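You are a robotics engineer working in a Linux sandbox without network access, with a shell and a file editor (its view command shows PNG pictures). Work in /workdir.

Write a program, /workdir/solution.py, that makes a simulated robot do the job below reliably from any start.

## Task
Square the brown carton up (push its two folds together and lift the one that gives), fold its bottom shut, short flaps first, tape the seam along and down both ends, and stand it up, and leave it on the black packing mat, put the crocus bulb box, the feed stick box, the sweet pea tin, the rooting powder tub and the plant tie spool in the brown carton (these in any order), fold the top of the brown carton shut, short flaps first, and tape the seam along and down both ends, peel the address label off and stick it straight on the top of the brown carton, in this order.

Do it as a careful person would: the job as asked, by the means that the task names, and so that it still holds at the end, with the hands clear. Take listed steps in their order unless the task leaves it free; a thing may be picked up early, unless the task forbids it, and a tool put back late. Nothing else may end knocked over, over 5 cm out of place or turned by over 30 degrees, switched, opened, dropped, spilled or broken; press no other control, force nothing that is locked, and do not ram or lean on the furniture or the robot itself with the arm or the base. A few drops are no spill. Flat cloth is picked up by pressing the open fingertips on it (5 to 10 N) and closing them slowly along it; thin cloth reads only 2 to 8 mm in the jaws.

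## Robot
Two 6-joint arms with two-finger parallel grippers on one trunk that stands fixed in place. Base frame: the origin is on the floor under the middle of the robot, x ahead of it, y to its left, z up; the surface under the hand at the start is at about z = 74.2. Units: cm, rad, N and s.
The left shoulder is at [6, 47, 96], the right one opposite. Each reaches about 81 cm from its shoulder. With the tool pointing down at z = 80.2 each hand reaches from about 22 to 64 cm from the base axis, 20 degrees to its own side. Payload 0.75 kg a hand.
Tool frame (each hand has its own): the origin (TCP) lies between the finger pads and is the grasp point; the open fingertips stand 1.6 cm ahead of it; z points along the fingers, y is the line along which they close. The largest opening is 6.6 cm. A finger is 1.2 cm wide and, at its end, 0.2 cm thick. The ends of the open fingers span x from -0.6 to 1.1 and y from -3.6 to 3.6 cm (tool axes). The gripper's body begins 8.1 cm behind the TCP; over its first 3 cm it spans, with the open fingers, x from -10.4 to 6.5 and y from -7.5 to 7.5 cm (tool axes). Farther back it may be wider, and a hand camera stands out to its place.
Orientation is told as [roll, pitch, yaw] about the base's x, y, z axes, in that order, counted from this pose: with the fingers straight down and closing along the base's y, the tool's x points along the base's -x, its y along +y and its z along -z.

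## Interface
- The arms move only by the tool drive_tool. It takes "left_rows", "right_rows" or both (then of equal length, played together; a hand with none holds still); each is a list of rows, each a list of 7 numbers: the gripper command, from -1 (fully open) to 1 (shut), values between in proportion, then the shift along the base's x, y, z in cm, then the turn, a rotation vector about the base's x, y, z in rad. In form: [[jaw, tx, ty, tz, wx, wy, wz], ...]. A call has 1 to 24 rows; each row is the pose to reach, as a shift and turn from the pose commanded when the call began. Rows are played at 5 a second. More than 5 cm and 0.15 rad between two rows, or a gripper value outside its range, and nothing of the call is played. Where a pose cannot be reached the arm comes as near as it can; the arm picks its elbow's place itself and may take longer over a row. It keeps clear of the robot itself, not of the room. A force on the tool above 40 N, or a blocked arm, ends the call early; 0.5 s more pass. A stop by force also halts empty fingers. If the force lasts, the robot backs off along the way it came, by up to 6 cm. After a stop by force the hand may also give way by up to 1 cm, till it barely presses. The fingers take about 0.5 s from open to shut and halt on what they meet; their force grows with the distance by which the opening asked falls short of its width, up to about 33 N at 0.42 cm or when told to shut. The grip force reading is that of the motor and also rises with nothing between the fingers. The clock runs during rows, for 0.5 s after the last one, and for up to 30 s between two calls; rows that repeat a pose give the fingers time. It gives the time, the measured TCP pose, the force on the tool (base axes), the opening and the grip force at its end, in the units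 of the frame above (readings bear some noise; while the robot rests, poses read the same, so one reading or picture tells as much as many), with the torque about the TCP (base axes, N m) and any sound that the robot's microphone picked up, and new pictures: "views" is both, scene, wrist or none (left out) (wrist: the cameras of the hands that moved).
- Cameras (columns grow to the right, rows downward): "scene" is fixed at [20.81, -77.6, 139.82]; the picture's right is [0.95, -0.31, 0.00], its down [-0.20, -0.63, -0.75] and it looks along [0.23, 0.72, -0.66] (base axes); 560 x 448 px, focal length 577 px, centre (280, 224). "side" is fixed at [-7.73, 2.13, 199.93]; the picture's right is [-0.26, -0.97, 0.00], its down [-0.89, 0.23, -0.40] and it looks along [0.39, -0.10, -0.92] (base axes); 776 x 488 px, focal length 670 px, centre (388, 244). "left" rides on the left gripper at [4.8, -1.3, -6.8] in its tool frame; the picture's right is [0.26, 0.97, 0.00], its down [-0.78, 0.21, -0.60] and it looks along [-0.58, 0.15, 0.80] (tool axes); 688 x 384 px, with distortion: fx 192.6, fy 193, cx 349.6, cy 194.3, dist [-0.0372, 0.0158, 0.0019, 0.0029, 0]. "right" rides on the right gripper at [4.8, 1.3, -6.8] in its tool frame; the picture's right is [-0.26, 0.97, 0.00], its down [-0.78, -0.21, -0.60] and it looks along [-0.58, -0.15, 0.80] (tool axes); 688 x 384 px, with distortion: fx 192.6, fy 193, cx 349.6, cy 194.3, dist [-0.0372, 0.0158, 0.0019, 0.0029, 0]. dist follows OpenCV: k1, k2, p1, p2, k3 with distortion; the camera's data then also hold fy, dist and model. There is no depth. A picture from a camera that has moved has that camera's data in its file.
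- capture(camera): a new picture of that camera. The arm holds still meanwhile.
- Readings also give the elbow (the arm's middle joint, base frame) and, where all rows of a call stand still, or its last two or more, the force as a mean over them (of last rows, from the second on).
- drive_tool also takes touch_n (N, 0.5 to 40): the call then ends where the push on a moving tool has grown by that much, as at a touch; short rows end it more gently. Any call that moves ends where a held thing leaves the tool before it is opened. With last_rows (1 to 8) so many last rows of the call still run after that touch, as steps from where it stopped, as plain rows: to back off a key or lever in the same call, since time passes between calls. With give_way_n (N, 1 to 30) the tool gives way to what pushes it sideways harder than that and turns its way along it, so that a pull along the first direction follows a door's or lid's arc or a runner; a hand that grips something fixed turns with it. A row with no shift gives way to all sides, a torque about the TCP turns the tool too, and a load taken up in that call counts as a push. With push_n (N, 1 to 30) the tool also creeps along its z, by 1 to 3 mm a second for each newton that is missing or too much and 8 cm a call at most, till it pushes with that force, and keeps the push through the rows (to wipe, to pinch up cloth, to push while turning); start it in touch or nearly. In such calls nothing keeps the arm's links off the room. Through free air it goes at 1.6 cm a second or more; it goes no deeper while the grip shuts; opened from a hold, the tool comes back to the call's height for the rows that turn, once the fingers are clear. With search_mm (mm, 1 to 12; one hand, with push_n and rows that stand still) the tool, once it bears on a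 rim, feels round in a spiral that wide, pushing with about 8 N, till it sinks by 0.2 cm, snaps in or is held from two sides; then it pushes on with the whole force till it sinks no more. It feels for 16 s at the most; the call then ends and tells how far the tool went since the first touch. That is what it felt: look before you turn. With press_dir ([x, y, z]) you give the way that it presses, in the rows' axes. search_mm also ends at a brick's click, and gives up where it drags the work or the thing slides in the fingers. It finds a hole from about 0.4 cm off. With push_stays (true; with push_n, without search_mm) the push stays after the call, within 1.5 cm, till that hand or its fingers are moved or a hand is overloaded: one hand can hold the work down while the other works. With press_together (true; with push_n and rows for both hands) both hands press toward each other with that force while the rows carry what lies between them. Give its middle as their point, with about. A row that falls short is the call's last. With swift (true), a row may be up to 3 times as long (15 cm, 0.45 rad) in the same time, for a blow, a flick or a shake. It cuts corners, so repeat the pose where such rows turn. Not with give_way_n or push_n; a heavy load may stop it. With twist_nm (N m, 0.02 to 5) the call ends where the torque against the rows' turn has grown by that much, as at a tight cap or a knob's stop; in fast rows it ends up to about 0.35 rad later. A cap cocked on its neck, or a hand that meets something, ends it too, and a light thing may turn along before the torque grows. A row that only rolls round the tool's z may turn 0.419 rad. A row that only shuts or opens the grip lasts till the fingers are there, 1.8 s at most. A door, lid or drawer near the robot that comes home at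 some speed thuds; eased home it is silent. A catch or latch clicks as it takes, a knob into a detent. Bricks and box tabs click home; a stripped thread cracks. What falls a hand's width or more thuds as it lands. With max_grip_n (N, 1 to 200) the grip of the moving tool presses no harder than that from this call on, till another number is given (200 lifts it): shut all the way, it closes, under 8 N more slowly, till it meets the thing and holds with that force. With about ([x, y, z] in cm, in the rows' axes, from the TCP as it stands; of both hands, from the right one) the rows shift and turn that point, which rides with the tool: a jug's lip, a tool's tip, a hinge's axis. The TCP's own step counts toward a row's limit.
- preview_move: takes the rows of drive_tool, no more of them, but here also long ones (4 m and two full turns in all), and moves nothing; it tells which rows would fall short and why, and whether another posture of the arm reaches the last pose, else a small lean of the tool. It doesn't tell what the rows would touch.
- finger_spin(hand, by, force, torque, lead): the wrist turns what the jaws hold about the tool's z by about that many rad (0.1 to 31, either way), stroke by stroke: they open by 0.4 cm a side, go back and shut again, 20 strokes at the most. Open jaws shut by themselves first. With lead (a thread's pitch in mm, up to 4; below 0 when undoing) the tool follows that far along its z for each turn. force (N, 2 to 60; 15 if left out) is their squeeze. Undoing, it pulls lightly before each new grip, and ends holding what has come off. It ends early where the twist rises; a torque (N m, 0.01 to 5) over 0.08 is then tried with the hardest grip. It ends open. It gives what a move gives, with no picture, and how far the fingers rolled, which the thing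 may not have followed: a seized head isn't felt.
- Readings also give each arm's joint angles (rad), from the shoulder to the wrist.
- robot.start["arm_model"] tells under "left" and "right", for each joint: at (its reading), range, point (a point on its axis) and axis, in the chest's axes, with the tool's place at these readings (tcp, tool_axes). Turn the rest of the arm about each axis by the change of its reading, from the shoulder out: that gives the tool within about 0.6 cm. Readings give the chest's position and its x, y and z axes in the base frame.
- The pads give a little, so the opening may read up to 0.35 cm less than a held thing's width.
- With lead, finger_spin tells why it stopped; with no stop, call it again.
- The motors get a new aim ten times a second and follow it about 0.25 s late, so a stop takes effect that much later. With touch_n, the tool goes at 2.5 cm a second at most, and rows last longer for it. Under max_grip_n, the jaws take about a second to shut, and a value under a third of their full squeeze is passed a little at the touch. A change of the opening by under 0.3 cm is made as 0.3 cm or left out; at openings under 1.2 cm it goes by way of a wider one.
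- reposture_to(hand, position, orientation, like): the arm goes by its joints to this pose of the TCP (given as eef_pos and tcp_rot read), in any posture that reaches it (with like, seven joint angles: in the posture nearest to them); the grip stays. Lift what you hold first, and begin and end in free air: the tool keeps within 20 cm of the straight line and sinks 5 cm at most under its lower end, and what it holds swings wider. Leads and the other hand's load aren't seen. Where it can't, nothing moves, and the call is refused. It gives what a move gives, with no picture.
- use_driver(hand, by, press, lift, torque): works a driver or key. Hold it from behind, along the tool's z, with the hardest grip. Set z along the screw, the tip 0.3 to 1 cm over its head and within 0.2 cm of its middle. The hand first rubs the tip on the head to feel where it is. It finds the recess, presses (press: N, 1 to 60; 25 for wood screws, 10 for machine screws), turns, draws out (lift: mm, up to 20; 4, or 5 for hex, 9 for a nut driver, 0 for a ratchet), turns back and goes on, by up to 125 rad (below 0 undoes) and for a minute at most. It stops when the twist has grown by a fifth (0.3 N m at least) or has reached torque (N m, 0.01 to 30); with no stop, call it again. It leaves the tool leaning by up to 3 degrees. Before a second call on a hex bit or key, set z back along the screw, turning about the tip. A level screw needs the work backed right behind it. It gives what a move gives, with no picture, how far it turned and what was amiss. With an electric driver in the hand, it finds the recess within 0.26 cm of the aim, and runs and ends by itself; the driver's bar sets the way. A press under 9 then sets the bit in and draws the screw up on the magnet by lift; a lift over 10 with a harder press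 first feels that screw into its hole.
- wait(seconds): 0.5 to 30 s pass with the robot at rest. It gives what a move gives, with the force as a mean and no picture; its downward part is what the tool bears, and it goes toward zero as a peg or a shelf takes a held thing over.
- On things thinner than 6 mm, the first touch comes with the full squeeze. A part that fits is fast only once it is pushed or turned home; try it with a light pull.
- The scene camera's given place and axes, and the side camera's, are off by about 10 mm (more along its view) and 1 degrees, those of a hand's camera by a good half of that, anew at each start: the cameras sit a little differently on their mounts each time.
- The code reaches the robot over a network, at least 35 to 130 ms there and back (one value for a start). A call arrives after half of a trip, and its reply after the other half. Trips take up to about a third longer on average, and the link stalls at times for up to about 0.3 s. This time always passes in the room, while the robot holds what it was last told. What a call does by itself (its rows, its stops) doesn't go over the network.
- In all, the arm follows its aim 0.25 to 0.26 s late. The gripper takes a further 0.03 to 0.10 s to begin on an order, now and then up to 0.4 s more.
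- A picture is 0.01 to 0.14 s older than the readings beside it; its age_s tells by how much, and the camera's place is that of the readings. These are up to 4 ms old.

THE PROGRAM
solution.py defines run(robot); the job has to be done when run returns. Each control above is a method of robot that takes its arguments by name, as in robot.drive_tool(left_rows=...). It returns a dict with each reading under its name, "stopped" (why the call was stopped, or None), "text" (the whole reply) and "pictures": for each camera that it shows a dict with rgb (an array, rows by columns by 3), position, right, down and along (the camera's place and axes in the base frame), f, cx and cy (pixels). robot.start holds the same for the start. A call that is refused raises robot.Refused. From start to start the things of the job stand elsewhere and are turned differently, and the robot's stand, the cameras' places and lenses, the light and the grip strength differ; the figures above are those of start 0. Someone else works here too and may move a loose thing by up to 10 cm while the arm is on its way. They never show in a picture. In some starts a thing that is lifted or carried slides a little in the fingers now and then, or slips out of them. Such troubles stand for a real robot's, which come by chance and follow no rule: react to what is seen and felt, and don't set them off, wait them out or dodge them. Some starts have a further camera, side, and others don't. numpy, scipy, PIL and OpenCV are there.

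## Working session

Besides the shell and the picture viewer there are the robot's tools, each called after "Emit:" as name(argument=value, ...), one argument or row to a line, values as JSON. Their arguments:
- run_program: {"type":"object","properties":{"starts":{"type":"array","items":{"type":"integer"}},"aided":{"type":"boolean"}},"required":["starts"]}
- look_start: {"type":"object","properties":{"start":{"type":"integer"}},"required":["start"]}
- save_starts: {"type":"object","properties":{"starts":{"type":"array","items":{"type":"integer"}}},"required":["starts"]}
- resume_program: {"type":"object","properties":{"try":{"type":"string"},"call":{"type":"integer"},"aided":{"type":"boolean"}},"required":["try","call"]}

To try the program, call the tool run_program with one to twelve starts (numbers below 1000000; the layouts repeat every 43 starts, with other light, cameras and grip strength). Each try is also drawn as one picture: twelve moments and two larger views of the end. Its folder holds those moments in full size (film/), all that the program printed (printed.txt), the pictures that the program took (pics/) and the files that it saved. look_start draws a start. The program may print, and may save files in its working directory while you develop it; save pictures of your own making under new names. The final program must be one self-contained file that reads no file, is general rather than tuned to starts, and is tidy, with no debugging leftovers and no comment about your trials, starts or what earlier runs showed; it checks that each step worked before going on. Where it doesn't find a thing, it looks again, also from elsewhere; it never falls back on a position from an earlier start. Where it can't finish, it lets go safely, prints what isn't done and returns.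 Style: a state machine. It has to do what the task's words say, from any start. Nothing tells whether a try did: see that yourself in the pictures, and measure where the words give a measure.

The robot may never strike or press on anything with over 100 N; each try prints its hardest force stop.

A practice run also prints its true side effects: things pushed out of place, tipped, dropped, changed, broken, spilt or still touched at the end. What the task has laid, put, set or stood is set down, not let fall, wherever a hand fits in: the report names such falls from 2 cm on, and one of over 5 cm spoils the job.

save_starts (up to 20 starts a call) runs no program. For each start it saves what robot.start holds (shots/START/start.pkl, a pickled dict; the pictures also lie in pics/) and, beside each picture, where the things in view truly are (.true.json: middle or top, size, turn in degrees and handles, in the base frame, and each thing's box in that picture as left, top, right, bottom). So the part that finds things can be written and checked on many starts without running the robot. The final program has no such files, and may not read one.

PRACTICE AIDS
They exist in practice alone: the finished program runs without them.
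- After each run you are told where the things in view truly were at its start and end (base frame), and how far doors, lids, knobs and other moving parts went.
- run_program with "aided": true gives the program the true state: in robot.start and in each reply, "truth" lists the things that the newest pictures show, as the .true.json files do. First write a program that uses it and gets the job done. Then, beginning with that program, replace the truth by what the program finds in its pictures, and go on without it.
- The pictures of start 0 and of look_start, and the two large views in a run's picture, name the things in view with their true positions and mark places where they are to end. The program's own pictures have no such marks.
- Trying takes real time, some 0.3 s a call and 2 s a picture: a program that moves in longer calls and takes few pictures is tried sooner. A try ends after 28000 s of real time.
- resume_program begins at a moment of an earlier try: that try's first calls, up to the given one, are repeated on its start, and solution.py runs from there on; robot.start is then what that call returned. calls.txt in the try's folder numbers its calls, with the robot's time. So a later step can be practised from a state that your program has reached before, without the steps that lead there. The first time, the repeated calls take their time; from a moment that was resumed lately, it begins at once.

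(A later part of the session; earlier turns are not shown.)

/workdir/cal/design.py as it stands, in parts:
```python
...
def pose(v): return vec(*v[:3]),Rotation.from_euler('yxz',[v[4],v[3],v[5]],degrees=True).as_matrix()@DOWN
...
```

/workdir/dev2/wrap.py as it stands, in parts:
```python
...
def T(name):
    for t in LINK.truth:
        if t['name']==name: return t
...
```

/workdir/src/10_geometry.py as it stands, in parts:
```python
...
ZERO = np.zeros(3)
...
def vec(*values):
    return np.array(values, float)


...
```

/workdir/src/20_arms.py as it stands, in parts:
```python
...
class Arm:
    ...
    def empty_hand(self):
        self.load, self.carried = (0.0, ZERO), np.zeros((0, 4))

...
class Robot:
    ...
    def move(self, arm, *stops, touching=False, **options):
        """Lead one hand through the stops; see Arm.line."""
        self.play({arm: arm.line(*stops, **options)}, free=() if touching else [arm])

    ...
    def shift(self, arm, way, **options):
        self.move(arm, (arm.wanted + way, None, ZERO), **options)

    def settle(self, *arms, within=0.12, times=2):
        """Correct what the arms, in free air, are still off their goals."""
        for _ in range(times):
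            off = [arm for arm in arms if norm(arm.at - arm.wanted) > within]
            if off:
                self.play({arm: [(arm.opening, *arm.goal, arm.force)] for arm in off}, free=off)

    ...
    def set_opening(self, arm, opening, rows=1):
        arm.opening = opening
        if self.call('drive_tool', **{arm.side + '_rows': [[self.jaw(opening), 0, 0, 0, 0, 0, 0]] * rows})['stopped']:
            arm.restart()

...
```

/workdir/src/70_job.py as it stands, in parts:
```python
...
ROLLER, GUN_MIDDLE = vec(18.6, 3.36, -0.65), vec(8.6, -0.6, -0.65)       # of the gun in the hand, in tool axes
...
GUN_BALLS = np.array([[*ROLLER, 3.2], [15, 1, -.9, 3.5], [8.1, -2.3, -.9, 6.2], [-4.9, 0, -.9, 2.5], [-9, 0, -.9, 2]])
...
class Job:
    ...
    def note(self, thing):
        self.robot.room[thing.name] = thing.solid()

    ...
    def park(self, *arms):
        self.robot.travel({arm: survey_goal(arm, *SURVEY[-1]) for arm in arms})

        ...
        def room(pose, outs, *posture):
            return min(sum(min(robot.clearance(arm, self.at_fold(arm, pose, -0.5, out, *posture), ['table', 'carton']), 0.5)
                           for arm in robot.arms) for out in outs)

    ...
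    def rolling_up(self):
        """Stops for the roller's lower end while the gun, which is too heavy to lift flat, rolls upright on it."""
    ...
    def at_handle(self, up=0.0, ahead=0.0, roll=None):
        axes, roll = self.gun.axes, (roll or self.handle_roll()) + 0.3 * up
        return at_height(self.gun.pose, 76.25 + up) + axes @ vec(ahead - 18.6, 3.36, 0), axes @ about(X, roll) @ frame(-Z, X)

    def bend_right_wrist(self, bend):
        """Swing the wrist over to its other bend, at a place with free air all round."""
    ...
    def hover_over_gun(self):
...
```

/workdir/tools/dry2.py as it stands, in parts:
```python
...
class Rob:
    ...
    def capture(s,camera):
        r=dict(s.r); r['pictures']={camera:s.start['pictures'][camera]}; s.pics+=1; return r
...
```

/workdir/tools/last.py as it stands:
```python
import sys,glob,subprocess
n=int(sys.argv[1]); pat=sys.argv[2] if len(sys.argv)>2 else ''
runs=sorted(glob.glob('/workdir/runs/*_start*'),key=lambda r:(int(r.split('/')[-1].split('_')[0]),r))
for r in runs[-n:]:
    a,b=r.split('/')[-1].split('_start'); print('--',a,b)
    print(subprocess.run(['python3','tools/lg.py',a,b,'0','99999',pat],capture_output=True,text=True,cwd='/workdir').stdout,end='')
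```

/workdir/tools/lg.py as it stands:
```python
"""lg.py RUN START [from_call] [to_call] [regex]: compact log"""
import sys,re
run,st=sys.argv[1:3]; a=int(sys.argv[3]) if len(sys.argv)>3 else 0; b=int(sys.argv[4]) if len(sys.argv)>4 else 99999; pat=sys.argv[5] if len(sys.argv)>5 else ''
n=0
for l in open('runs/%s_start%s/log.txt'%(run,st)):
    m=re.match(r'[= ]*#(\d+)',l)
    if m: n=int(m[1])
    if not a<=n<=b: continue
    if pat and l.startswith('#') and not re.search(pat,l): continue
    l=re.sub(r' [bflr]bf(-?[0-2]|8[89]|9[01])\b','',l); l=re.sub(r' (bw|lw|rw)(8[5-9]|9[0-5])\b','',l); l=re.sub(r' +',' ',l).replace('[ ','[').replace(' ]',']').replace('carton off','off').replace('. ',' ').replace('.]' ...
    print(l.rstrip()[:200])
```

View /workdir/tmp/a.png

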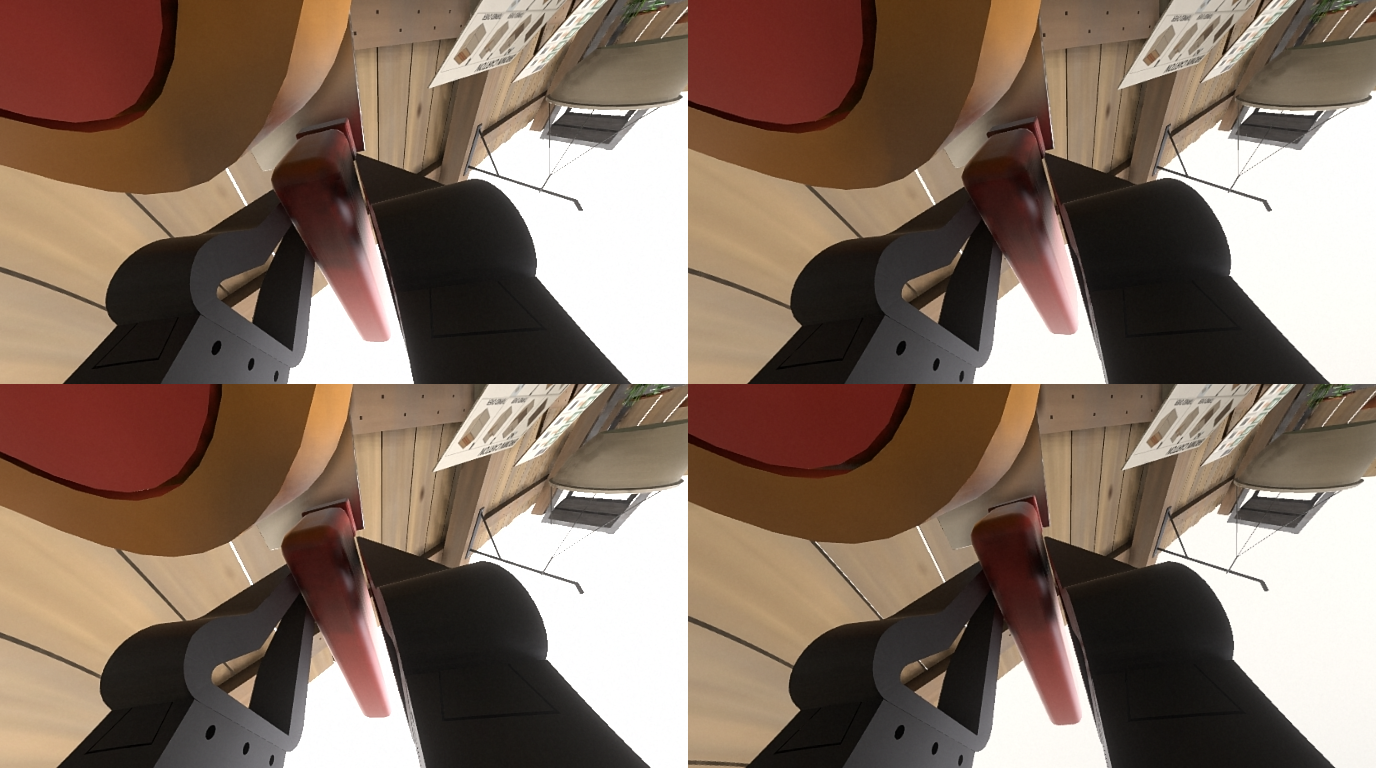

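```bash
cd /workdir; cat > tmp/x6.py <<'EOF'
def in_hand():
    LINK.capture(camera='right'); g=T('red tape gun'); R=JOB.right
    if not g: return '-'
    h=(vec(*g['handles'][0])-R.p)@R.tool; c=(vec(*g['centre'])-R.p)@R.tool; d=c-h
    return 'h%s lean %.1f w%.2f'%(h,np.degrees((d[2]-0.23)/9.35),R.width)
def x_pick(self):
    robot,right=self.robot,self.right
    self.park(self.left)
    self.bend_right_wrist(-1); home=self.gun.pose.copy()
    for k,(dz,load,low,step) in enumerate(VAR):
        self.hover_over_gun(); p=self.gun.pose.copy()
        robot.move(right, self.at_handle(6), opening=4.3)
        robot.move(right, self.at_handle(dz), step=1.2)
        robot.settle(right)
        robot.set_opening(right, 0, rows=2)
        o=['w%.2f'%(right.width)]
        self.in_hand = right, self.gun, None
        del robot.room[self.gun.name]
        right.point, right.load = ROLLER + (2.9+dz) * Z, load
        S=[(a-low*Z*min(1,(len(self.rolling_up())-1-i)/4),b) for i,(a,b) in enumerate(self.rolling_up())]
        robot.move(right, *S, step=step, touching=True); o.append(in_hand())
        right.load, right.carried = (0.005, GUN_MIDDLE), GUN_BALLS
        robot.shift(right, 4.7 * Z); o.append(in_hand())
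        print('#',dz,load[0],low,step,p,*o)
        self.gun.pose=home+[0,0.5,0.5]; stops = self.rolling_up()[::-1]
        robot.move(right, (stops[0][0] + 1.2 * Z,stops[0][1]), step=1.5)
        right.load = load
        robot.move(right, *stops, touching=True)
        right.empty_hand()
        right.point = ZERO
        robot.move(right, self.at_handle(dz), step=1, touching=True)
        robot.set_opening(right, 4.3, rows=2)
        self.in_hand = None
        self.note(self.gun)
        robot.move(right, self.at_handle(7))
    return 'done'
VAR=[(-0.15,l,low,3) for _ in range(3) for l,low in (((0.002,GUN_MIDDLE),0),((0.003,ZERO),0),((0.003,ZERO),0.5),((0.003,ZERO),1))]
EOF
./mk -r 144 seal FIRST=x_pick tmp/x6.py
```

```text
144_start119 130; 144_start43 185; 144_start44 110; 144_start46 197; 144_start48 157; 144_start50 173; 144_start52 109; 144_start53 129; 144_start54 108; 144_start56 113; 144_start58 124; 144_start90 161; 
```

Emit:
resume_program(
  try="144_start54",
  call=108,
  aided=true,
)

```text
start 54: the program ran to its end; ended at 562 s after 209 calls; force stops 0; side effects: none; picture: runs/166_start54/film.png
truly, at the start (base frame, cm): brown carton middle [33.7, -2.2, 74.4], turned -74.0 degrees; black packing mat top [38.5, -7.0, 74.2], turned 90.0 degrees; crocus bulb box middle [32.8, 30.0, 76.0], turned 114.0 degrees; brown carton inside top [29.4, -3.4, 82.0], turned -74.0 degrees; feed stick box middle [41.5, 19.4, 75.2], turned 166.0 degrees; sweet pea tin middle [56.0, 31.2, 75.1], turned 73.0 degrees; rooting powder tub middle [57.5, 20.6, 76.0], turned -120.0 degrees; plant tie spool middle [56.3, 9.5, 76.0], turned 111.0 degrees; address label middle [64.1, -21.3, 81.5], turned -87.0 degrees; hanging planter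 middle [57.0, 41.0, 121.1], turned 90.0 degrees; brown carton back wall middle [37.7, -16.6, 75.3], turned to 178.0 degrees (shut 90.0, open 0.0); brown carton back bottom flap middle [29.1, -19.0, 75.3], turned to 0.0 degrees (shut 90.0, open 0.0); brown carton front bottom flap middle [25.1, -4.6, 74.4], turned to 0.0 degrees (shut 90.0, open 0.0); brown carton left wall middle [32.7, 1.2, 75.0], turned to 2.0 degrees (shut 90.0, open 0.0); brown carton back top flap middle [46.3, -14.2, 75.3], turned to 0.0 degrees (shut 90.0, open 0.0); brown carton left bottom flap middle [24.5, -1.1, 75.0], turned to 0.0 degrees (shut 90.0, open 0.0)
truly, at the end (base frame, cm): brown carton middle [42.6, -6.1, 86.8], turned 137.0 degrees; crocus bulb box middle [32.8, 30.0, 76.0], turned 114.0 degrees; brown carton inside top [37.4, -11.7, 91.3], turned 137.0 degrees; feed stick box middle [41.5, 19.4, 75.2], turned 166.0 degrees; sweet pea tin middle [56.0, 31.2, 75.1], turned 73.0 degrees; rooting powder tub middle [57.5, 20.6, 76.0], turned -120.0 degrees; plant tie spool middle [56.3, 9.5, 76.0], turned 111.0 degrees; address label middle [64.1, -21.3, 81.5], turned -87.0 degrees; red tape gun middle [47.6, -37.8, 76.9], turned 1.0 degrees; brown carton left wall middle [45.3, -19.1, 86.8], turned to 87.4 degrees (shut 90.0, open 0.0); brown carton left top flap middle [45.3, -19.1, 78.4], turned to 0.0 degrees (shut 90.0, open 0.0); brown carton left bottom flap middle [42.7, -16.4, 91.3], turned to 93.7 degrees (shut 90.0, open 0.0); brown carton back wall middle [31.7, -16.9, 86.8], turned to 92.6 degrees (shut 90.0, open 0.0); brown carton back top flap middle [31.7, -16.8, 78.0], turned to 1.4 degrees (shut 90.0, open 0.0); brown carton back bottom flap middle [31.6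, -16.9, 95.7], turned to -0.9 degrees (shut 90.0, open 0.0); hanging planter middle [57.0, 41.0, 121.1], turned 90.0 degrees
truly, parts that move: brown carton back wall turns from 90 (shut) to 0 (open) degrees: 178 at the start, 92.6 to 178 on the way, 92.6 at the end; brown carton back bottom flap turns from 90 (shut) to 0 (open) degrees: 0 at the start, -0.9 to 0 on the way, -0.9 at the end; brown carton front bottom flap turns from 90 (shut) to 0 (open) degrees: 0 at the start, 0 to 0.1 on the way, 0.1 at the end; brown carton left wall turns from 90 (shut) to 0 (open) degrees: 2 at the start, 2 to 87.4 on the way, 87.4 at the end; brown carton back top flap turns from 90 (shut) to 0 (open) degrees: 0 at the start, 0 to 1.4 on the way, 1.4 at the end; brown carton left bottom flap turns from 90 (shut) to 0 (open) degrees: 0 at the start, 0 to 93.7 on the way, 93.7 at the end; brown carton right bottom flap turns from 90 (shut) to 0 (open) degrees: 95.2 at the start, 95.2 to 95.2 on the way, 95.2 at the end; brown carton right wall turns from 90 (shut) to 0 (open) degrees: 87.4 at the start, 87.4 to 87.4 on the way, 87.4 at the end
12:47:23 end #317 t562 real 226
```

```bash
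cd /workdir; python3 tools/last.py 1 '^# '
```

```text
-- 166 54
== #108 t198 r0 x_pick
# -0.15 0.002 0 3 [61.2 -42.6 1] w2.06 h[-4.3 -0.3 -1.2] lean 0.7 w2.06 h[-4.3 -0.3 -1.2] lean -0.2 w2.06
# -0.15 0.003 0 3 [61.6 -42.6 1.1] w2.10 h[-4.3 -0.3 -1.3] lean 2.0 w2.06 h[-4.4 -0.3 -1.3] lean 1.7 w2.06
# -0.15 0.003 0.5 3 [61.4 -42.5 1] w2.20 h[-4.5 -0.2 -0.9] lean -0.6 w2.17 h[-4.5 -0.2 -0.9] lean -0.4 w2.17
# -0.15 0.003 1 3 [61.4 -42 1.5] w2.62 h[-4.6 -0.1 -1.1] lean 0.6 w2.13 h[-4.6 -0.1 -1.1] lean -0.1 w2.13
# -0.15 0.002 0 3 [61.6 -41.8 3.2] w2.62 h[-4.5 -0.4 -1] lean -0.4 w2.17 h[-4.5 -0.3 -0.9] lean -0.8 w2.17
# -0.15 0.003 0 3 [61.4 -42.4 1.2] w2.06 h[-4.1 -0.3 -1.5] lean 3.8 w2.06 h[-4.2 -0.3 -1.5] lean 4.0 w2.06
# -0.15 0.003 0.5 3 [61.7 -42.7 1.2] w2.06 h[-4.4 -0.3 -1.1] lean -0.2 w2.06 h[-4.3 -0.3 -1.1] lean -0.7 w2.06
# -0.15 0.003 1 3 [61.4 -42.7 0.9] w2.06 h[-4.4 -0.3 -1.1] lean -1.4 w2.06 h[-4.4 -0.3 -1.2] lean -0.9 w2.06
# -0.15 0.002 0 3 [61.3 -42.6 1] w2.06 h[-4.3 -0.3 -1.6] lean 3.6 w2.06 h[-4.3 -0.3 -1.4] lean 3.3 w2.06
# -0.15 0.003 0 3 [61.6 -42.5 1.3] w2.10 h[-4.4 -0.3 -1.2] lean 0.3 w2.10 h[-4.4 -0.3 -1.1] lean 0.6 w2.10
# -0.15 0.003 0.5 3 [61.5 -42.8 1.3] w2.20 h[-4.5 -0.1 -1.1] lean 0.9 w2.17 h[-4.6 -0.1 -1.2] lean 0.8 w2.17
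# -0.15 0.003 1 3 [61.6 -41.7 2.3] w2.10 h[-4.4 -0.3 -1.1] lean -0.6 w2.10 h[-4.4 -0.3 -1] lean -0.9 w2.10
end #317 t562 real 226
```

```bash
cd /workdir && wc -l src/*.py && sed -n 1,130p src/70_job.py
```

```text
   169 src/10_geometry.py
   277 src/20_arms.py
   157 src/30_routes.py
   228 src/40_cameras.py
   172 src/50_vision.py
   199 src/60_things.py
   927 src/70_job.py
  2129 total
# ---------------------------------------------------------------------------- the job

SURVEY = [(34, 16, 100, 0, 0, 0), (25, 11, 106, -15, -20, 55), (24, 15, 94, -35, 15, 55), (33, 38, 98, -35, 25, 50),
          (30, 30, 104, 0, -15, 0), (32, 35, 108, 20, -25, -60), (34, 17, 93, 35, 20, -55), (28, 42, 102, 0, 0, -25)]
PITCHES = (0, -10, -20, 10, -30, 20, -40, -50)         # of a hand that takes a thing; below 0 toward its camera
ROLLS = (0, 10, -10, 18, -18)           # of that hand; a low box yields to it
TRIES = 6
FOLD_HOLDS = (19, 0.9), (23, 1.1), (19, 0.7)           # left hand's lean, right one's height: the folds give only if pushed between the layers
HOVER, NEAR, FLOOR_Z = 5.0, 18.0, 75.0
SPLAYED = -40.0                         # how the long top flaps rest while the carton is packed
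SLOTS = {'feed stick box': (3.4, 0.2, 16), 'crocus bulb box': (-3.0, 0.55, -12), 'sweet pea tin': (3.7, 2.75, 10),
         'rooting powder tub': (-2.8, 4.2, -5), 'plant tie spool': (3.2, 4.8, 5)}     # across, above the floor, hand's roll
CLOSING_YAW = -45.0                     # of the seam, for which both hands reach all flaps
ROLLER, GUN_MIDDLE = vec(18.6, 3.36, -0.65), vec(8.6, -0.6, -0.65)       # of the gun in the hand, in tool axes
GUN_ROLL = 5.5                          # by which the handle stays turned in the fingers
LABEL_BALLS = np.array([[0, -1, 5, 4], [0, -3, 8, 4]])
GUN_BALLS = np.array([[*ROLLER, 3.2], [15, 1, -.9, 3.5], [8.1, -2.3, -.9, 6.2], [-4.9, 0, -.9, 2.5], [-9, 0, -.9, 2]])


def gun_tool(yaw, tilt):
    """Tool axes that stand the gun on its roller over a seam at that yaw, the handle tilted to lead the way."""
    return frame(azimuth(yaw + 90), azimuth(yaw) * sin(tilt) - Z * cos(tilt)) @ about(X, GUN_ROLL)


def label_tool(yaw, dip=22.0):
    """Tool axes with the fingers one above the other, pointing along that yaw and a little down."""
    return leaning(-azimuth(yaw), 90 - dip, azimuth(yaw + 90))


def astride(thing, place, turn, pitch, roll=0.0):
    """A goal for the fingers on both sides of a thing that stands at place (x, y, yaw, z)."""
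    x, y, yaw, z = place
    tool = about(Z, yaw + turn) @ about(X, roll) @ about(Y, pitch) @ DOWN
    return Goal(vec(x, y, z + max(0.8, thing.size[2] - 2, 0.3 + FULL_WIDTH / 2 * abs(sin(roll)))), tool)


def survey_goal(arm, x, y, z, roll, pitch, yaw):
    """A pose of the left hand, or its mirror image for the right one."""
    s = -SIGN[arm.side]
    return Goal(vec(x, s * (y + 3) - 3, z), about(Z, s * yaw) @ about(X, s * roll) @ about(Y, pitch) @ DOWN, point=ZERO)


def furniture(mat):
    """What stands fixed round a mat that has its middle there."""
    return dict(table=Solid((60, 0, TABLE_Z - 10), (200, 300, 20.2)), stand=STAND, pole=Solid((-8, 0, 120), (10, 10, 90)),
                planter=Solids(Solid(mat + vec(18.5, 48, 25 + up + 25), (width, width, 50), round=True)
                               for up, width in ((0, 19), (5, 21.5), (10, 24))),
                leaflet=Solid(mat + vec(36.5, 19, 10.5), (10, 43, 31), about(Y, 30)))


class Job:
    """The state machine. Each state is a method that returns the name of the next one."""

    def __init__(self, link):
        self.robot = Robot(link)
        self.eyes = Eyes(self.robot)
        self.left, self.right = self.robot.arms
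        self.mat, self.gun, self.label, self.carton = packing_mat(), TapeGun(), address_label(), flat_carton()
        self.goods = goods()            # those that are still to be packed
        self.in_hand = None             # (arm, thing, the goal at which it was taken)
        self.attempt = 0

    # ------------------------------------------------------------------------ looking

    def note(self, thing):
        self.robot.room[thing.name] = thing.solid()

    def viewpoint(self, arm, target, turn=0.0, distance=35.0):
        """A goal from which the hand's camera sees the target from that arm's side."""
        sight = -unit(azimuth(-SIGN[arm.side] * (105 + turn)) + Z)
        return Goal(target - distance * sight, frame(sight, -X) @ about(Y, 15), point=self.eyes.mounts[arm.side][0])

    def look_at(self, target, turn=0.0, arms=None):
        """Take pictures with all cameras, those of the hands from the first viewpoint that is free."""
        robot, goals = self.robot, {}
        for arm, more in product(arms or robot.arms, (0, 25, 50, -25, 70)):
            goal = self.viewpoint(arm, target, turn + more)
            if arm not in goals and robot.clearance(arm, goal) > 1:
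                goals[arm] = goal
        check(goals, 'there is no place to look from')
        robot.travel(goals)
        return self.eyes.look(*self.eyes.mounts)

    def search(self, thing, views):
        """Look for a thing all over the bench."""
        x, y = self.mat.pose[:2]
        taken = [self.robot.room[name] for name in ('carton', 'tape gun', 'feeder') if name != thing.name]
        return thing.find(views, (22, x + 24, y - 42, y + 60), taken)

    def see(self, thing, views):
        """Look for a thing where it was, then round there, then anywhere."""
        seen = thing.track(views) or thing.track(views, spread=3) or self.search(thing, views)
        self.note(thing)
        return seen

    def locate(self, thing, arms=None):
        """Look at a thing, again and from elsewhere till it is seen."""
        for turn in (0, 25, -20, 10):
            before = thing.centre
            views = self.look_at(at_height(before, max(82, thing.base + thing.size[2] - 4)), turn, arms)
            if self.see(thing, views) and norm(thing.centre - before) < 5:
                return
        raise Failed('the %s is not to be seen' % thing.name)

    def park(self, *arms):
        self.robot.travel({arm: survey_goal(arm, *SURVEY[-1]) for arm in arms})

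    # ------------------------------------------------------------------------ states

    def survey(self):
        """Look round, work out the true geometry of arms and cameras, and find all things."""
        robot, views = self.robot, []
        robot.room = dict(bench=Solid((60, 0, TABLE_Z), (200, 300, 20)), hanging=Solid((60, 36, 124), (30, 46, 52)),
                          back=Solid((80, 0, 85), (46, 90, 40)), pole=Solid((-8, 0, 120), (10, 10, 90)))
        for arm in robot.arms:
            robot.reposture(arm, arm.p + Z, DOWN, 1)
        for pose in SURVEY:
            robot.travel({arm: survey_goal(arm, *pose) for arm in robot.arms})
            views += self.eyes.look(*SIGN)
        views += self.eyes.look(*(name for name in self.eyes.mounts if name not in SIGN))
        if min(map(self.eyes.calibrate(views).get, SIGN)) < 200:
            raise Failed('the cameras do not agree')
        views = views[:4] + views[8:10] + views[12:14] + views[16:]
        if not (self.carton.find(views, (22, 62, -45, 20))
                and self.mat.track(views, (*self.carton.pose[:2], 0), 5, rounds=20)):
            raise Failed('the carton is not to be seen on its mat')
        x, y = self.mat.pose[:2]
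        if not (self.gun.find(views, (22, 72, y - 42, y - 10)) and self.label.find(views, (x + 12, x + 34, y - 26, y - 4))):
            raise Failed('the tape gun or the label is not to be seen')
        robot.room = furniture(vec(x, y, TABLE_Z))
```

```bash
cd /workdir && sed -n 130,420p src/70_job.py
```

```text
        robot.room = furniture(vec(x, y, TABLE_Z))
        robot.room['feeder'] = Solid(self.label.centre + self.label.axes @ vec(1.9, 0, 0), (15.6, 13, 8), self.label.axes)
        self.note(self.carton)
        self.note(self.gun)
        for thing in self.goods:
            if not self.search(thing, views):
                raise Failed('the %s is not to be seen' % thing.name)
            self.note(thing)
        ahead = max(37.5, x - 3.5)
        self.spot = vec(ahead, max(np.clip(-10, y - 8, y + 8), ahead - 51.5), 0)        # on the mat, in reach of both hands
        self.stage = vec(max(27.5, x - 11.5), self.spot[1] + 23, TABLE_Z)
        return 'make_room'

    def at_fold(self, arm, pose, height=0.0, out=0.0, lean=14.0, along=0.0):
        """A goal for the edges of the left fingertips, or the right hand's outer pad, at a fold of the flat carton."""
        side = azimuth(pose[2] - 90 * SIGN[arm.side])
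        place = vec(*pose[:2], MAT_Z + height) + (18.55 + out) * side
        if arm is self.left:
            return Goal(place, leaning(side, lean, -side), 5.3, TIP + 0.6 * X)
        return Goal(place + along * azimuth(pose[2]), leaning(side, 14, -azimuth(pose[2])), FULL_WIDTH, TIP - 3.3 * Y)

    def square_up(self):
        """Push the two folds of the flat carton together and lift the right one, which gives."""
        self.centre_flat_carton()
        check(any(self.press_folds(*hold) for hold in FOLD_HOLDS), 'the fold did not give')
        self.bend_over()
        return 'stand_on_top'

    def centre_flat_carton(self):
        """Take the flat carton between its folds and slide it to the middle of the mat."""
        robot, left, right = self.robot, self.left, self.right
        self.locate(self.carton)
        start, (x, y, _) = self.carton.pose, self.mat.pose

        def room(pose, outs, *posture):
            return min(sum(min(robot.clearance(arm, self.at_fold(arm, pose, -0.5, out, *posture), ['table', 'carton']), 0.5)
                           for arm in robot.arms) for out in outs)

        lean, along = max(product(range(-1, 30, 3), (0, -2.4, 2.4)),
                          key=lambda posture: room(start, (0, 1.2), *posture) - abs(posture[0] - 8) / 100)
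        end = max((vec(max(39, x - 2.5) + dx, y + dy, 0) for dx in (0, 2, -2) for dy in (0, -1, 1, -2, 2)),
                  key=lambda pose: room(pose, (0, 2), 19, along))

        def beside(arm, height, out=0.0, force=0.0, share=0.0):
            pose = start + (end - start) * share
            place, tool = self.at_fold(arm, pose, height, out, lean + (19 - lean) * share, along)[:2]
            return place, tool, force * azimuth(pose[2] + 90 * SIGN[arm.side])

        robot.travel({arm: self.at_fold(arm, start, 3.5, 0.9, lean, along) for arm in robot.arms})
        for height in (1.4, 0.7):
            robot.move_both(lambda arm: [beside(arm, height, 0.9)], step=1.2)
        robot.feel(robot.arms, -Z, 2.4)
        heights = {left: left.at[2] - MAT_Z + 0.05, right: right.at[2] - MAT_Z + 0.55}
        robot.move_both(lambda arm: [beside(arm, heights[arm] + 0.6, 0.9), beside(arm, heights[arm], 0.5)])
        robot.settle(*robot.arms, within=0.1)
        robot.move_both(lambda arm: [beside(arm, heights[arm], 0, force) for force in (0, 4)], touching=True, step=0.4)
        dbg('touch %.2f' % norm(left.at - right.at))
        heights[left] -= 0.3
        robot.move_both(lambda arm: [beside(arm, heights[arm], 0, 4, share) for share in np.linspace(0, 1, 10)], touching=True)
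        dbg('flat %.2f' % norm(left.at - right.at))
        check(norm(left.at - right.at) > 36.6, 'a finger slipped over a fold')
        self.carton.pose = end
        self.note(self.carton)

    def press_folds(self, lean, height):
        """Shove the carton against the resting right fingertip, raise that fold, and press till it gives."""
        robot, left, right = self.robot, self.left, self.right
        robot.move_both(lambda arm: [(None, None, ZERO)], touching=True)
        robot.move(right, (right.wanted - 0.7 * Y,), touching=True)
        robot.feel([right], -Z, 2.4)
        robot.rise(right, height)
        dbg('risen')
        rests = {right: right.at, left: vec(left.wanted[0], right.at[1] + 37.1, left.at[2] - 0.35)}
        robot.move(left, (rests[left], leaning(Y, lean, -Y)), step=0.4, touching=True)
        dbg('shoved')

        def press(force, lift):
            robot.move_both(lambda arm: [(rests[arm] + (vec(0, lift ** 2 / 74, lift) if arm is right else ZERO), None,
                                          SIGN[arm.side] * force * (Y - lift / 37 * Z))], touching=True, step=0.6)
            dbg('f%d %.2f' % (force, norm(left.at - right.at)))
            return norm(left.at - right.at)

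        flat = press(4, 0)
        check(flat > 36.4, 'a finger slipped over a fold')
        for force in range(7, 27, 3):
            given = flat - press(force, 5.3)
            check(given < 1.2 + force / 20, 'a finger slipped over a fold')
            if given > 0.3 + force / 100:
                return True
        press(6, 0)
        return False

    def bend_over(self):
        """Lead the lifted fold on and well past upright, so that the tube springs back to square."""
        robot, left, right = self.robot, self.left, self.right
        first, lean = left.at + 0.2 * Z, np.degrees(np.arccos(-left.goal[1][2, 2]))
        pinned, x = first - Y * np.clip(first[1] + 9, 0, 9), right.wanted[0]

        def pin(angle):
            share = (cos(22) - cos(angle)) / (cos(22) - cos(70))
            return first + (pinned - first + 0.25 * Z) * share, leaning(Y, lean + (25 - lean) * share, -Y)

        def corner(angle, down=0.0):
            return vec(x, pin(min(angle, 70))[0][1] - 22 - 15 * cos(angle), MAT_Z + 0.35 + 15 * sin(angle) - down)

        robot.move_both(lambda arm: [(*pin(angle), -force * Y) if arm is left else (corner(angle), None, force * Y)
                                     for angle, force in zip(range(25, 71, 3), [6, 4, 3] + [1.5] * 13)], touching=True)
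        dbg('70')
        robot.play({left: left.line(*[(pinned + (0.25 + share * 0.4) * Z, leaning(Y, 25 + 13 * share, -Y)) for share in np.linspace(0, 1, 8)]),
                    right: right.line(*[(corner(70 + 22 * share, 0.3 * share), leaning(-Y, 14 - 8 * share, -X), ZERO)
                                        for share in np.linspace(0, 1, 9)[1:]], (corner(92, 1.3),), step=2)})
        dbg('92')
        robot.move(left, (pinned + 2 * Y + 3 * Z, None, ZERO), (pinned + 12 * (Y + Z),))
        robot.move(right, *[(corner(*step),) for step in ((100, 1.3), (110, 1.1), (120, 0.9), (132, 0.8))], step=1, touching=True)
        dbg('132')
        robot.wait(6)
        robot.move(right, *[(corner(*step),) for step in ((120, 0.2), (110, 0), (100, -0.3))],
                   (corner(90, -3) - Y,), (corner(90, -8) - 12 * Y,), step=2)
        tube = Tube(vec(*(pinned - 11.2 * Y)[:2], 0, 90))
        self.note(tube)
        self.locate(tube)
        check(abs(tube.pose[3] - 90) < 15, 'the carton does not stay square')
        self.carton = tube

    def stand_on_top(self):
        """Take the tube by a bottom flap and stand it on its top flaps."""
        robot, right, tube = self.robot, self.right, self.carton
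        along, across = tube.axes.T[:2]
        grip, tool = tube.back_wall - 5.4 * along, frame(along, -across)
        robot.travel({self.left: survey_goal(self.left, *SURVEY[-1]),
                      right: Goal(grip - 10.5 * along + 2.2 * Z, tool, 6, ZERO)})
        robot.move(right, (grip - 4 * along + 2 * Z,), (grip - 2 * along,), (grip,), step=2)
        robot.settle(right)
        robot.set_opening(right, 0, rows=2)
        dbg('gripped')
        self.carton = carton = Carton(UPTURNED_RIM, (*self.spot[:2], CLOSING_YAW, 90 - tube.pose[3], 0, 0, 0, 0))
        end = carton.at(-7.7 * sin(carton.pose[3]), -7.7, 0.35)
        robot.move(right, (grip + 7 * Z,), (at_height(grip, 102) + 2 * Y, about(across, 35) @ tool),
                   (at_height(end, 102), frame(-Z, -carton.e)), (end + 2 * Z,), step=2.5)
        robot.move(right, (end + 0.7 * Z,), step=1)
        robot.move(right, (end - 0.1 * Z,), step=0.5, touching=True)
        dbg('down')
        robot.set_opening(right, 3.3, rows=2)
        robot.shift(right, 11 * Z)
        self.note(carton)
        return 'fold_short_flaps'

    def slide_carton(self, end):
        """Take the carton between both hands and slide it to a pose (x, y, yaw)."""
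        robot, carton = self.robot, self.carton
        start = carton.pose[:3]

        def on_wall(arm, share, force=0.0, out=0.0, up=0.0):
            x, y, yaw = start + (end - start) * [share ** 2, share ** 2, share * (2 - share)]
            along, side = azimuth(yaw), azimuth(yaw - 90 * SIGN[arm.side])
            lean = np.interp(yaw, (CLOSING_YAW, 15), (34, 18))
            return (vec(x, y, carton.rim - 2.5 + up) + (8.4 + out) * side - 4 * along,
                    leaning(unit(side - along), lean, side) if arm is self.left else leaning(side, 26, side), -force * side)

        robot.travel({arm: Goal(*on_wall(arm, 0, 0, 3, 4)[:2], 0 if arm is self.left else FULL_WIDTH) for arm in robot.arms})
        steps = ([(0, 0, 2.5, 1), (0, 0, 0.7), (0, 2)] + [(share, 10) for share in np.linspace(0, 1, 14)]
                 + [(1, 2), (1, 0, 1), (1, 0, 3, 1), (1, 0, 5, 6)])
        robot.move_both(lambda arm: [on_wall(arm, *step) for step in steps], touching=True, step=9)
        carton.pose[:3] = end
        self.note(carton)
        self.locate(carton)
        check(norm((carton.pose[:3] - end) * [0.8, 1, 0.2]) < 3.5, 'the carton did not slide along')

    def straighten(self):
        """Look at the carton, and bring it back to its spot if it has been shoved away."""
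        self.locate(self.carton)
        spot = vec(*self.spot[:2], CLOSING_YAW)
        if norm((self.carton.pose[:3] - spot) * [1, 1, 0.33]) > 3.2:
            self.slide_carton(spot)

    def fold_short_flaps(self):
        carton = self.carton
        self.straighten()
        for which in (0, 1):
            if carton.flaps[which] < 90:
                self.fold_short_flap(which)
                carton.flaps[which] = 45
                self.locate(carton)
                check(carton.flaps_seen[which] > 40, 'a short flap still stands')
                carton.flaps[which] = 90
        return 'seal'

    def fold_short_flap(self, which):
        """Press on the flap's edge with the sloping back of a finger, then pinch it against its wall."""
        robot, right, carton = self.robot, self.right, self.carton
        way, angle = (1, -1)[which], carton.flaps[which]
        out, hinge = way * azimuth(carton.pose[2] - carton.pose[3]), carton.at(11.15 * way)
        upright = frame(-Z, np.cross(out, Z) * way)

        def tool(lean):
            return about(np.cross(out, Z), lean) @ upright

        def on_edge(angle, force=0.0, up=0.0):
            edge = hinge + FLAP * (Z * cos(angle) - out * sin(angle))
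            return edge + 2.5 * (out * cos(24) - Z * sin(24)) + up * Z, tool(42), -force * (Z + 0.2 * out)

        robot.travel({right: Goal(*on_edge(angle - 5, 0, 3)[:2], FULL_WIDTH, TIP - 3.5 * Y * np.sign(upright[:, 1] @ out))})
        robot.move(right, on_edge(angle, 0, 1))
        robot.move(right, on_edge(angle), on_edge(angle + 2, 3.5),
                   *[on_edge(step, np.interp(step, (20, 40), (7, 4.2))) for step in np.arange(angle + 12, 62, 8)],
                   *[(hinge - 5.4 * out + up * Z, tool(lean), -4.9 * Z) for up, lean in ((1.5, 29), (0.7, 10), (0.1, 0))],
                   (hinge - 4.2 * out - 3 * Z, about(np.cross(Z, upright[:, 0]), 10) @ upright), step=1, touching=True)
        robot.set_opening(right, 1.7)
        dbg('pinched')
        robot.wait(5)
        robot.set_opening(right, 5.5)
        robot.shift(right, 12 * Z)

    def seal(self):
        """Fold the long flaps down, hold them, and tape the seam."""
        carton = self.carton
        if self.attempt:
            carton.flaps[2:] = 20
            self.straighten()
            carton.flaps[2:] = np.clip(carton.flaps_seen[2:] - 15, SPLAYED, 20)
        self.fold_long_flaps()
        carton.flaps[2] = 70
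        self.locate(carton, [self.right])
        check(carton.flaps_seen[2] > 62, 'a long flap has sprung up')
        carton.flaps[2] = 90
        self.note(carton)
        self.take_gun()
        self.tape_seam()
        return 'put_gun_away'

    def put_gun_away(self):
        if self.in_hand:
            self.robot.move(self.left, (None, None, ZERO), (self.left.wanted + 6 * self.carton.n + 5 * Z,))
            self.put_gun_back()
        return 'turn_over' if self.carton.rim == UPTURNED_RIM else 'slide_over'

    def fold_long_flaps(self):
        """Push the flaps down in turn, the other hand steadying the carton; then the left one holds both."""
        robot, left, right, carton = self.robot, self.left, self.right, self.carton
        e, n = carton.e, carton.n
        tools = {left: leaning(0.64 * n - 0.77 * e, 50, -0.77 * n - 0.64 * e) @ about(Z, -20), right: leaning(-n, 24, -n)}
        first = {left: carton.flaps[2], right: carton.flaps[3]}

        def on_flap(arm, angle, force=0.0, up=0.0, back=0.0, lever=5.8):
            out, late = -SIGN[arm.side] * n, np.clip((angle - 40) / 45, 0, 1)
            along, lever = (3.7, lever - 0.2 * late) if arm is right else (0.5 - 0.8 * late, lever - 0.7 * late)
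            place = (carton.at(along, 0, 0.35 + up) + (7.7 + back) * out
                     + lever * (Z * cos(angle) - out * sin(angle)) + 0.5 * (out * cos(angle) + Z * sin(angle)))
            return place, tools[arm], -force * (out * cos(angle - 20 + 20 * late) + Z * sin(angle - 20 + 20 * late))

        def pushing(arm):
            forces = (2, 6, 7, 12) if arm is right else (2, 8, 9, 12)
            return [(angle, np.interp(angle, (first[arm], max(first[arm], 0) + 15, 60, 90), forces))
                    for angle in np.linspace(first[arm], 90, 16)]

        def steadying(force=0.0, back=0.0):
            return on_flap(left, first[left], 0, 0, back, 2)[0] + e, tools[left], -force * n

        robot.travel({arm: Goal(*on_flap(arm, first[arm] - 10, 0, 3, 3)[:2], opening)
                      for arm, opening in ((right, FULL_WIDTH), (left, 0))})
        robot.move_both(lambda arm: [steadying(0, 2) if arm is left else on_flap(right, first[right], 0, 0, 2)])
        robot.move_both(lambda arm: [steadying(force * np.interp(angle, (30, 85), (0.7, 0.15))) if arm is left else
                                     on_flap(right, angle, force) for angle, force in [(first[right], 0)] + pushing(right)],
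                        touching=True)
        dbg('right down')
        carton.pose[:2] += n[:2] * np.clip((left.at - left.wanted) @ n, -2.5, 2.5)
        robot.move(left, steadying(0, 1), on_flap(left, first[left], 0, 0, 1),
                   *[on_flap(left, *step) for step in pushing(left)], touching=True)
        dbg('down')
        robot.move(left, *[on_flap(left, *step) for step in ((88, 8), (86, 4), (80, 0), (70, 0, 0.5), (60, 0, 1, 1), (50, 0, 2, 2))])
        robot.move(left, (carton.at(-5, 2, 7), leaning(-e, 48, -Z)), opening=FULL_WIDTH)
        robot.move(left, (carton.at(-5, 1, 3), None, -2 * Z), (carton.at(-5, 0, 0.55), None, -16 * Z), step=1, touching=True)
        robot.move(right, (None, None, ZERO), (right.wanted + 5 * Z - 3 * n,))
        dbg('held')
        carton.flaps[:] = 90
        self.note(carton)

    def turn_over(self):
        """Take the carton by two opposite corners, roll it over in the air and stand it on its taped bottom."""
        robot, carton = self.robot, self.carton
        self.locate(carton)
        start, end = carton.at(0, 0, -6.7), at_height(self.spot, MAT_Z + 7)
        top = vec(min(start[0], end[0], 38) - 1, (start[1] + end[1]) / 2, 94.5)
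        over = about(carton.e - carton.n, 180) @ carton.axes
        landed = about(Z, CLOSING_YAW - carton.pose[2]) @ over

        def at_corner(arm, middle, axes, pitch, force=10.0, out=0.0):
            e, n, up = axes.T
            corner, inward = SIGN[arm.side] * (HALF_LENGTH * e - HALF_WIDTH * n), SIGN[arm.side] * unit(n - e)
            return (middle + corner + inward * (3.3 - out - 0.6 * abs(sin(pitch))),
                    frame(inward * cos(pitch) - up * sin(pitch), up), -force * unit(corner))
```

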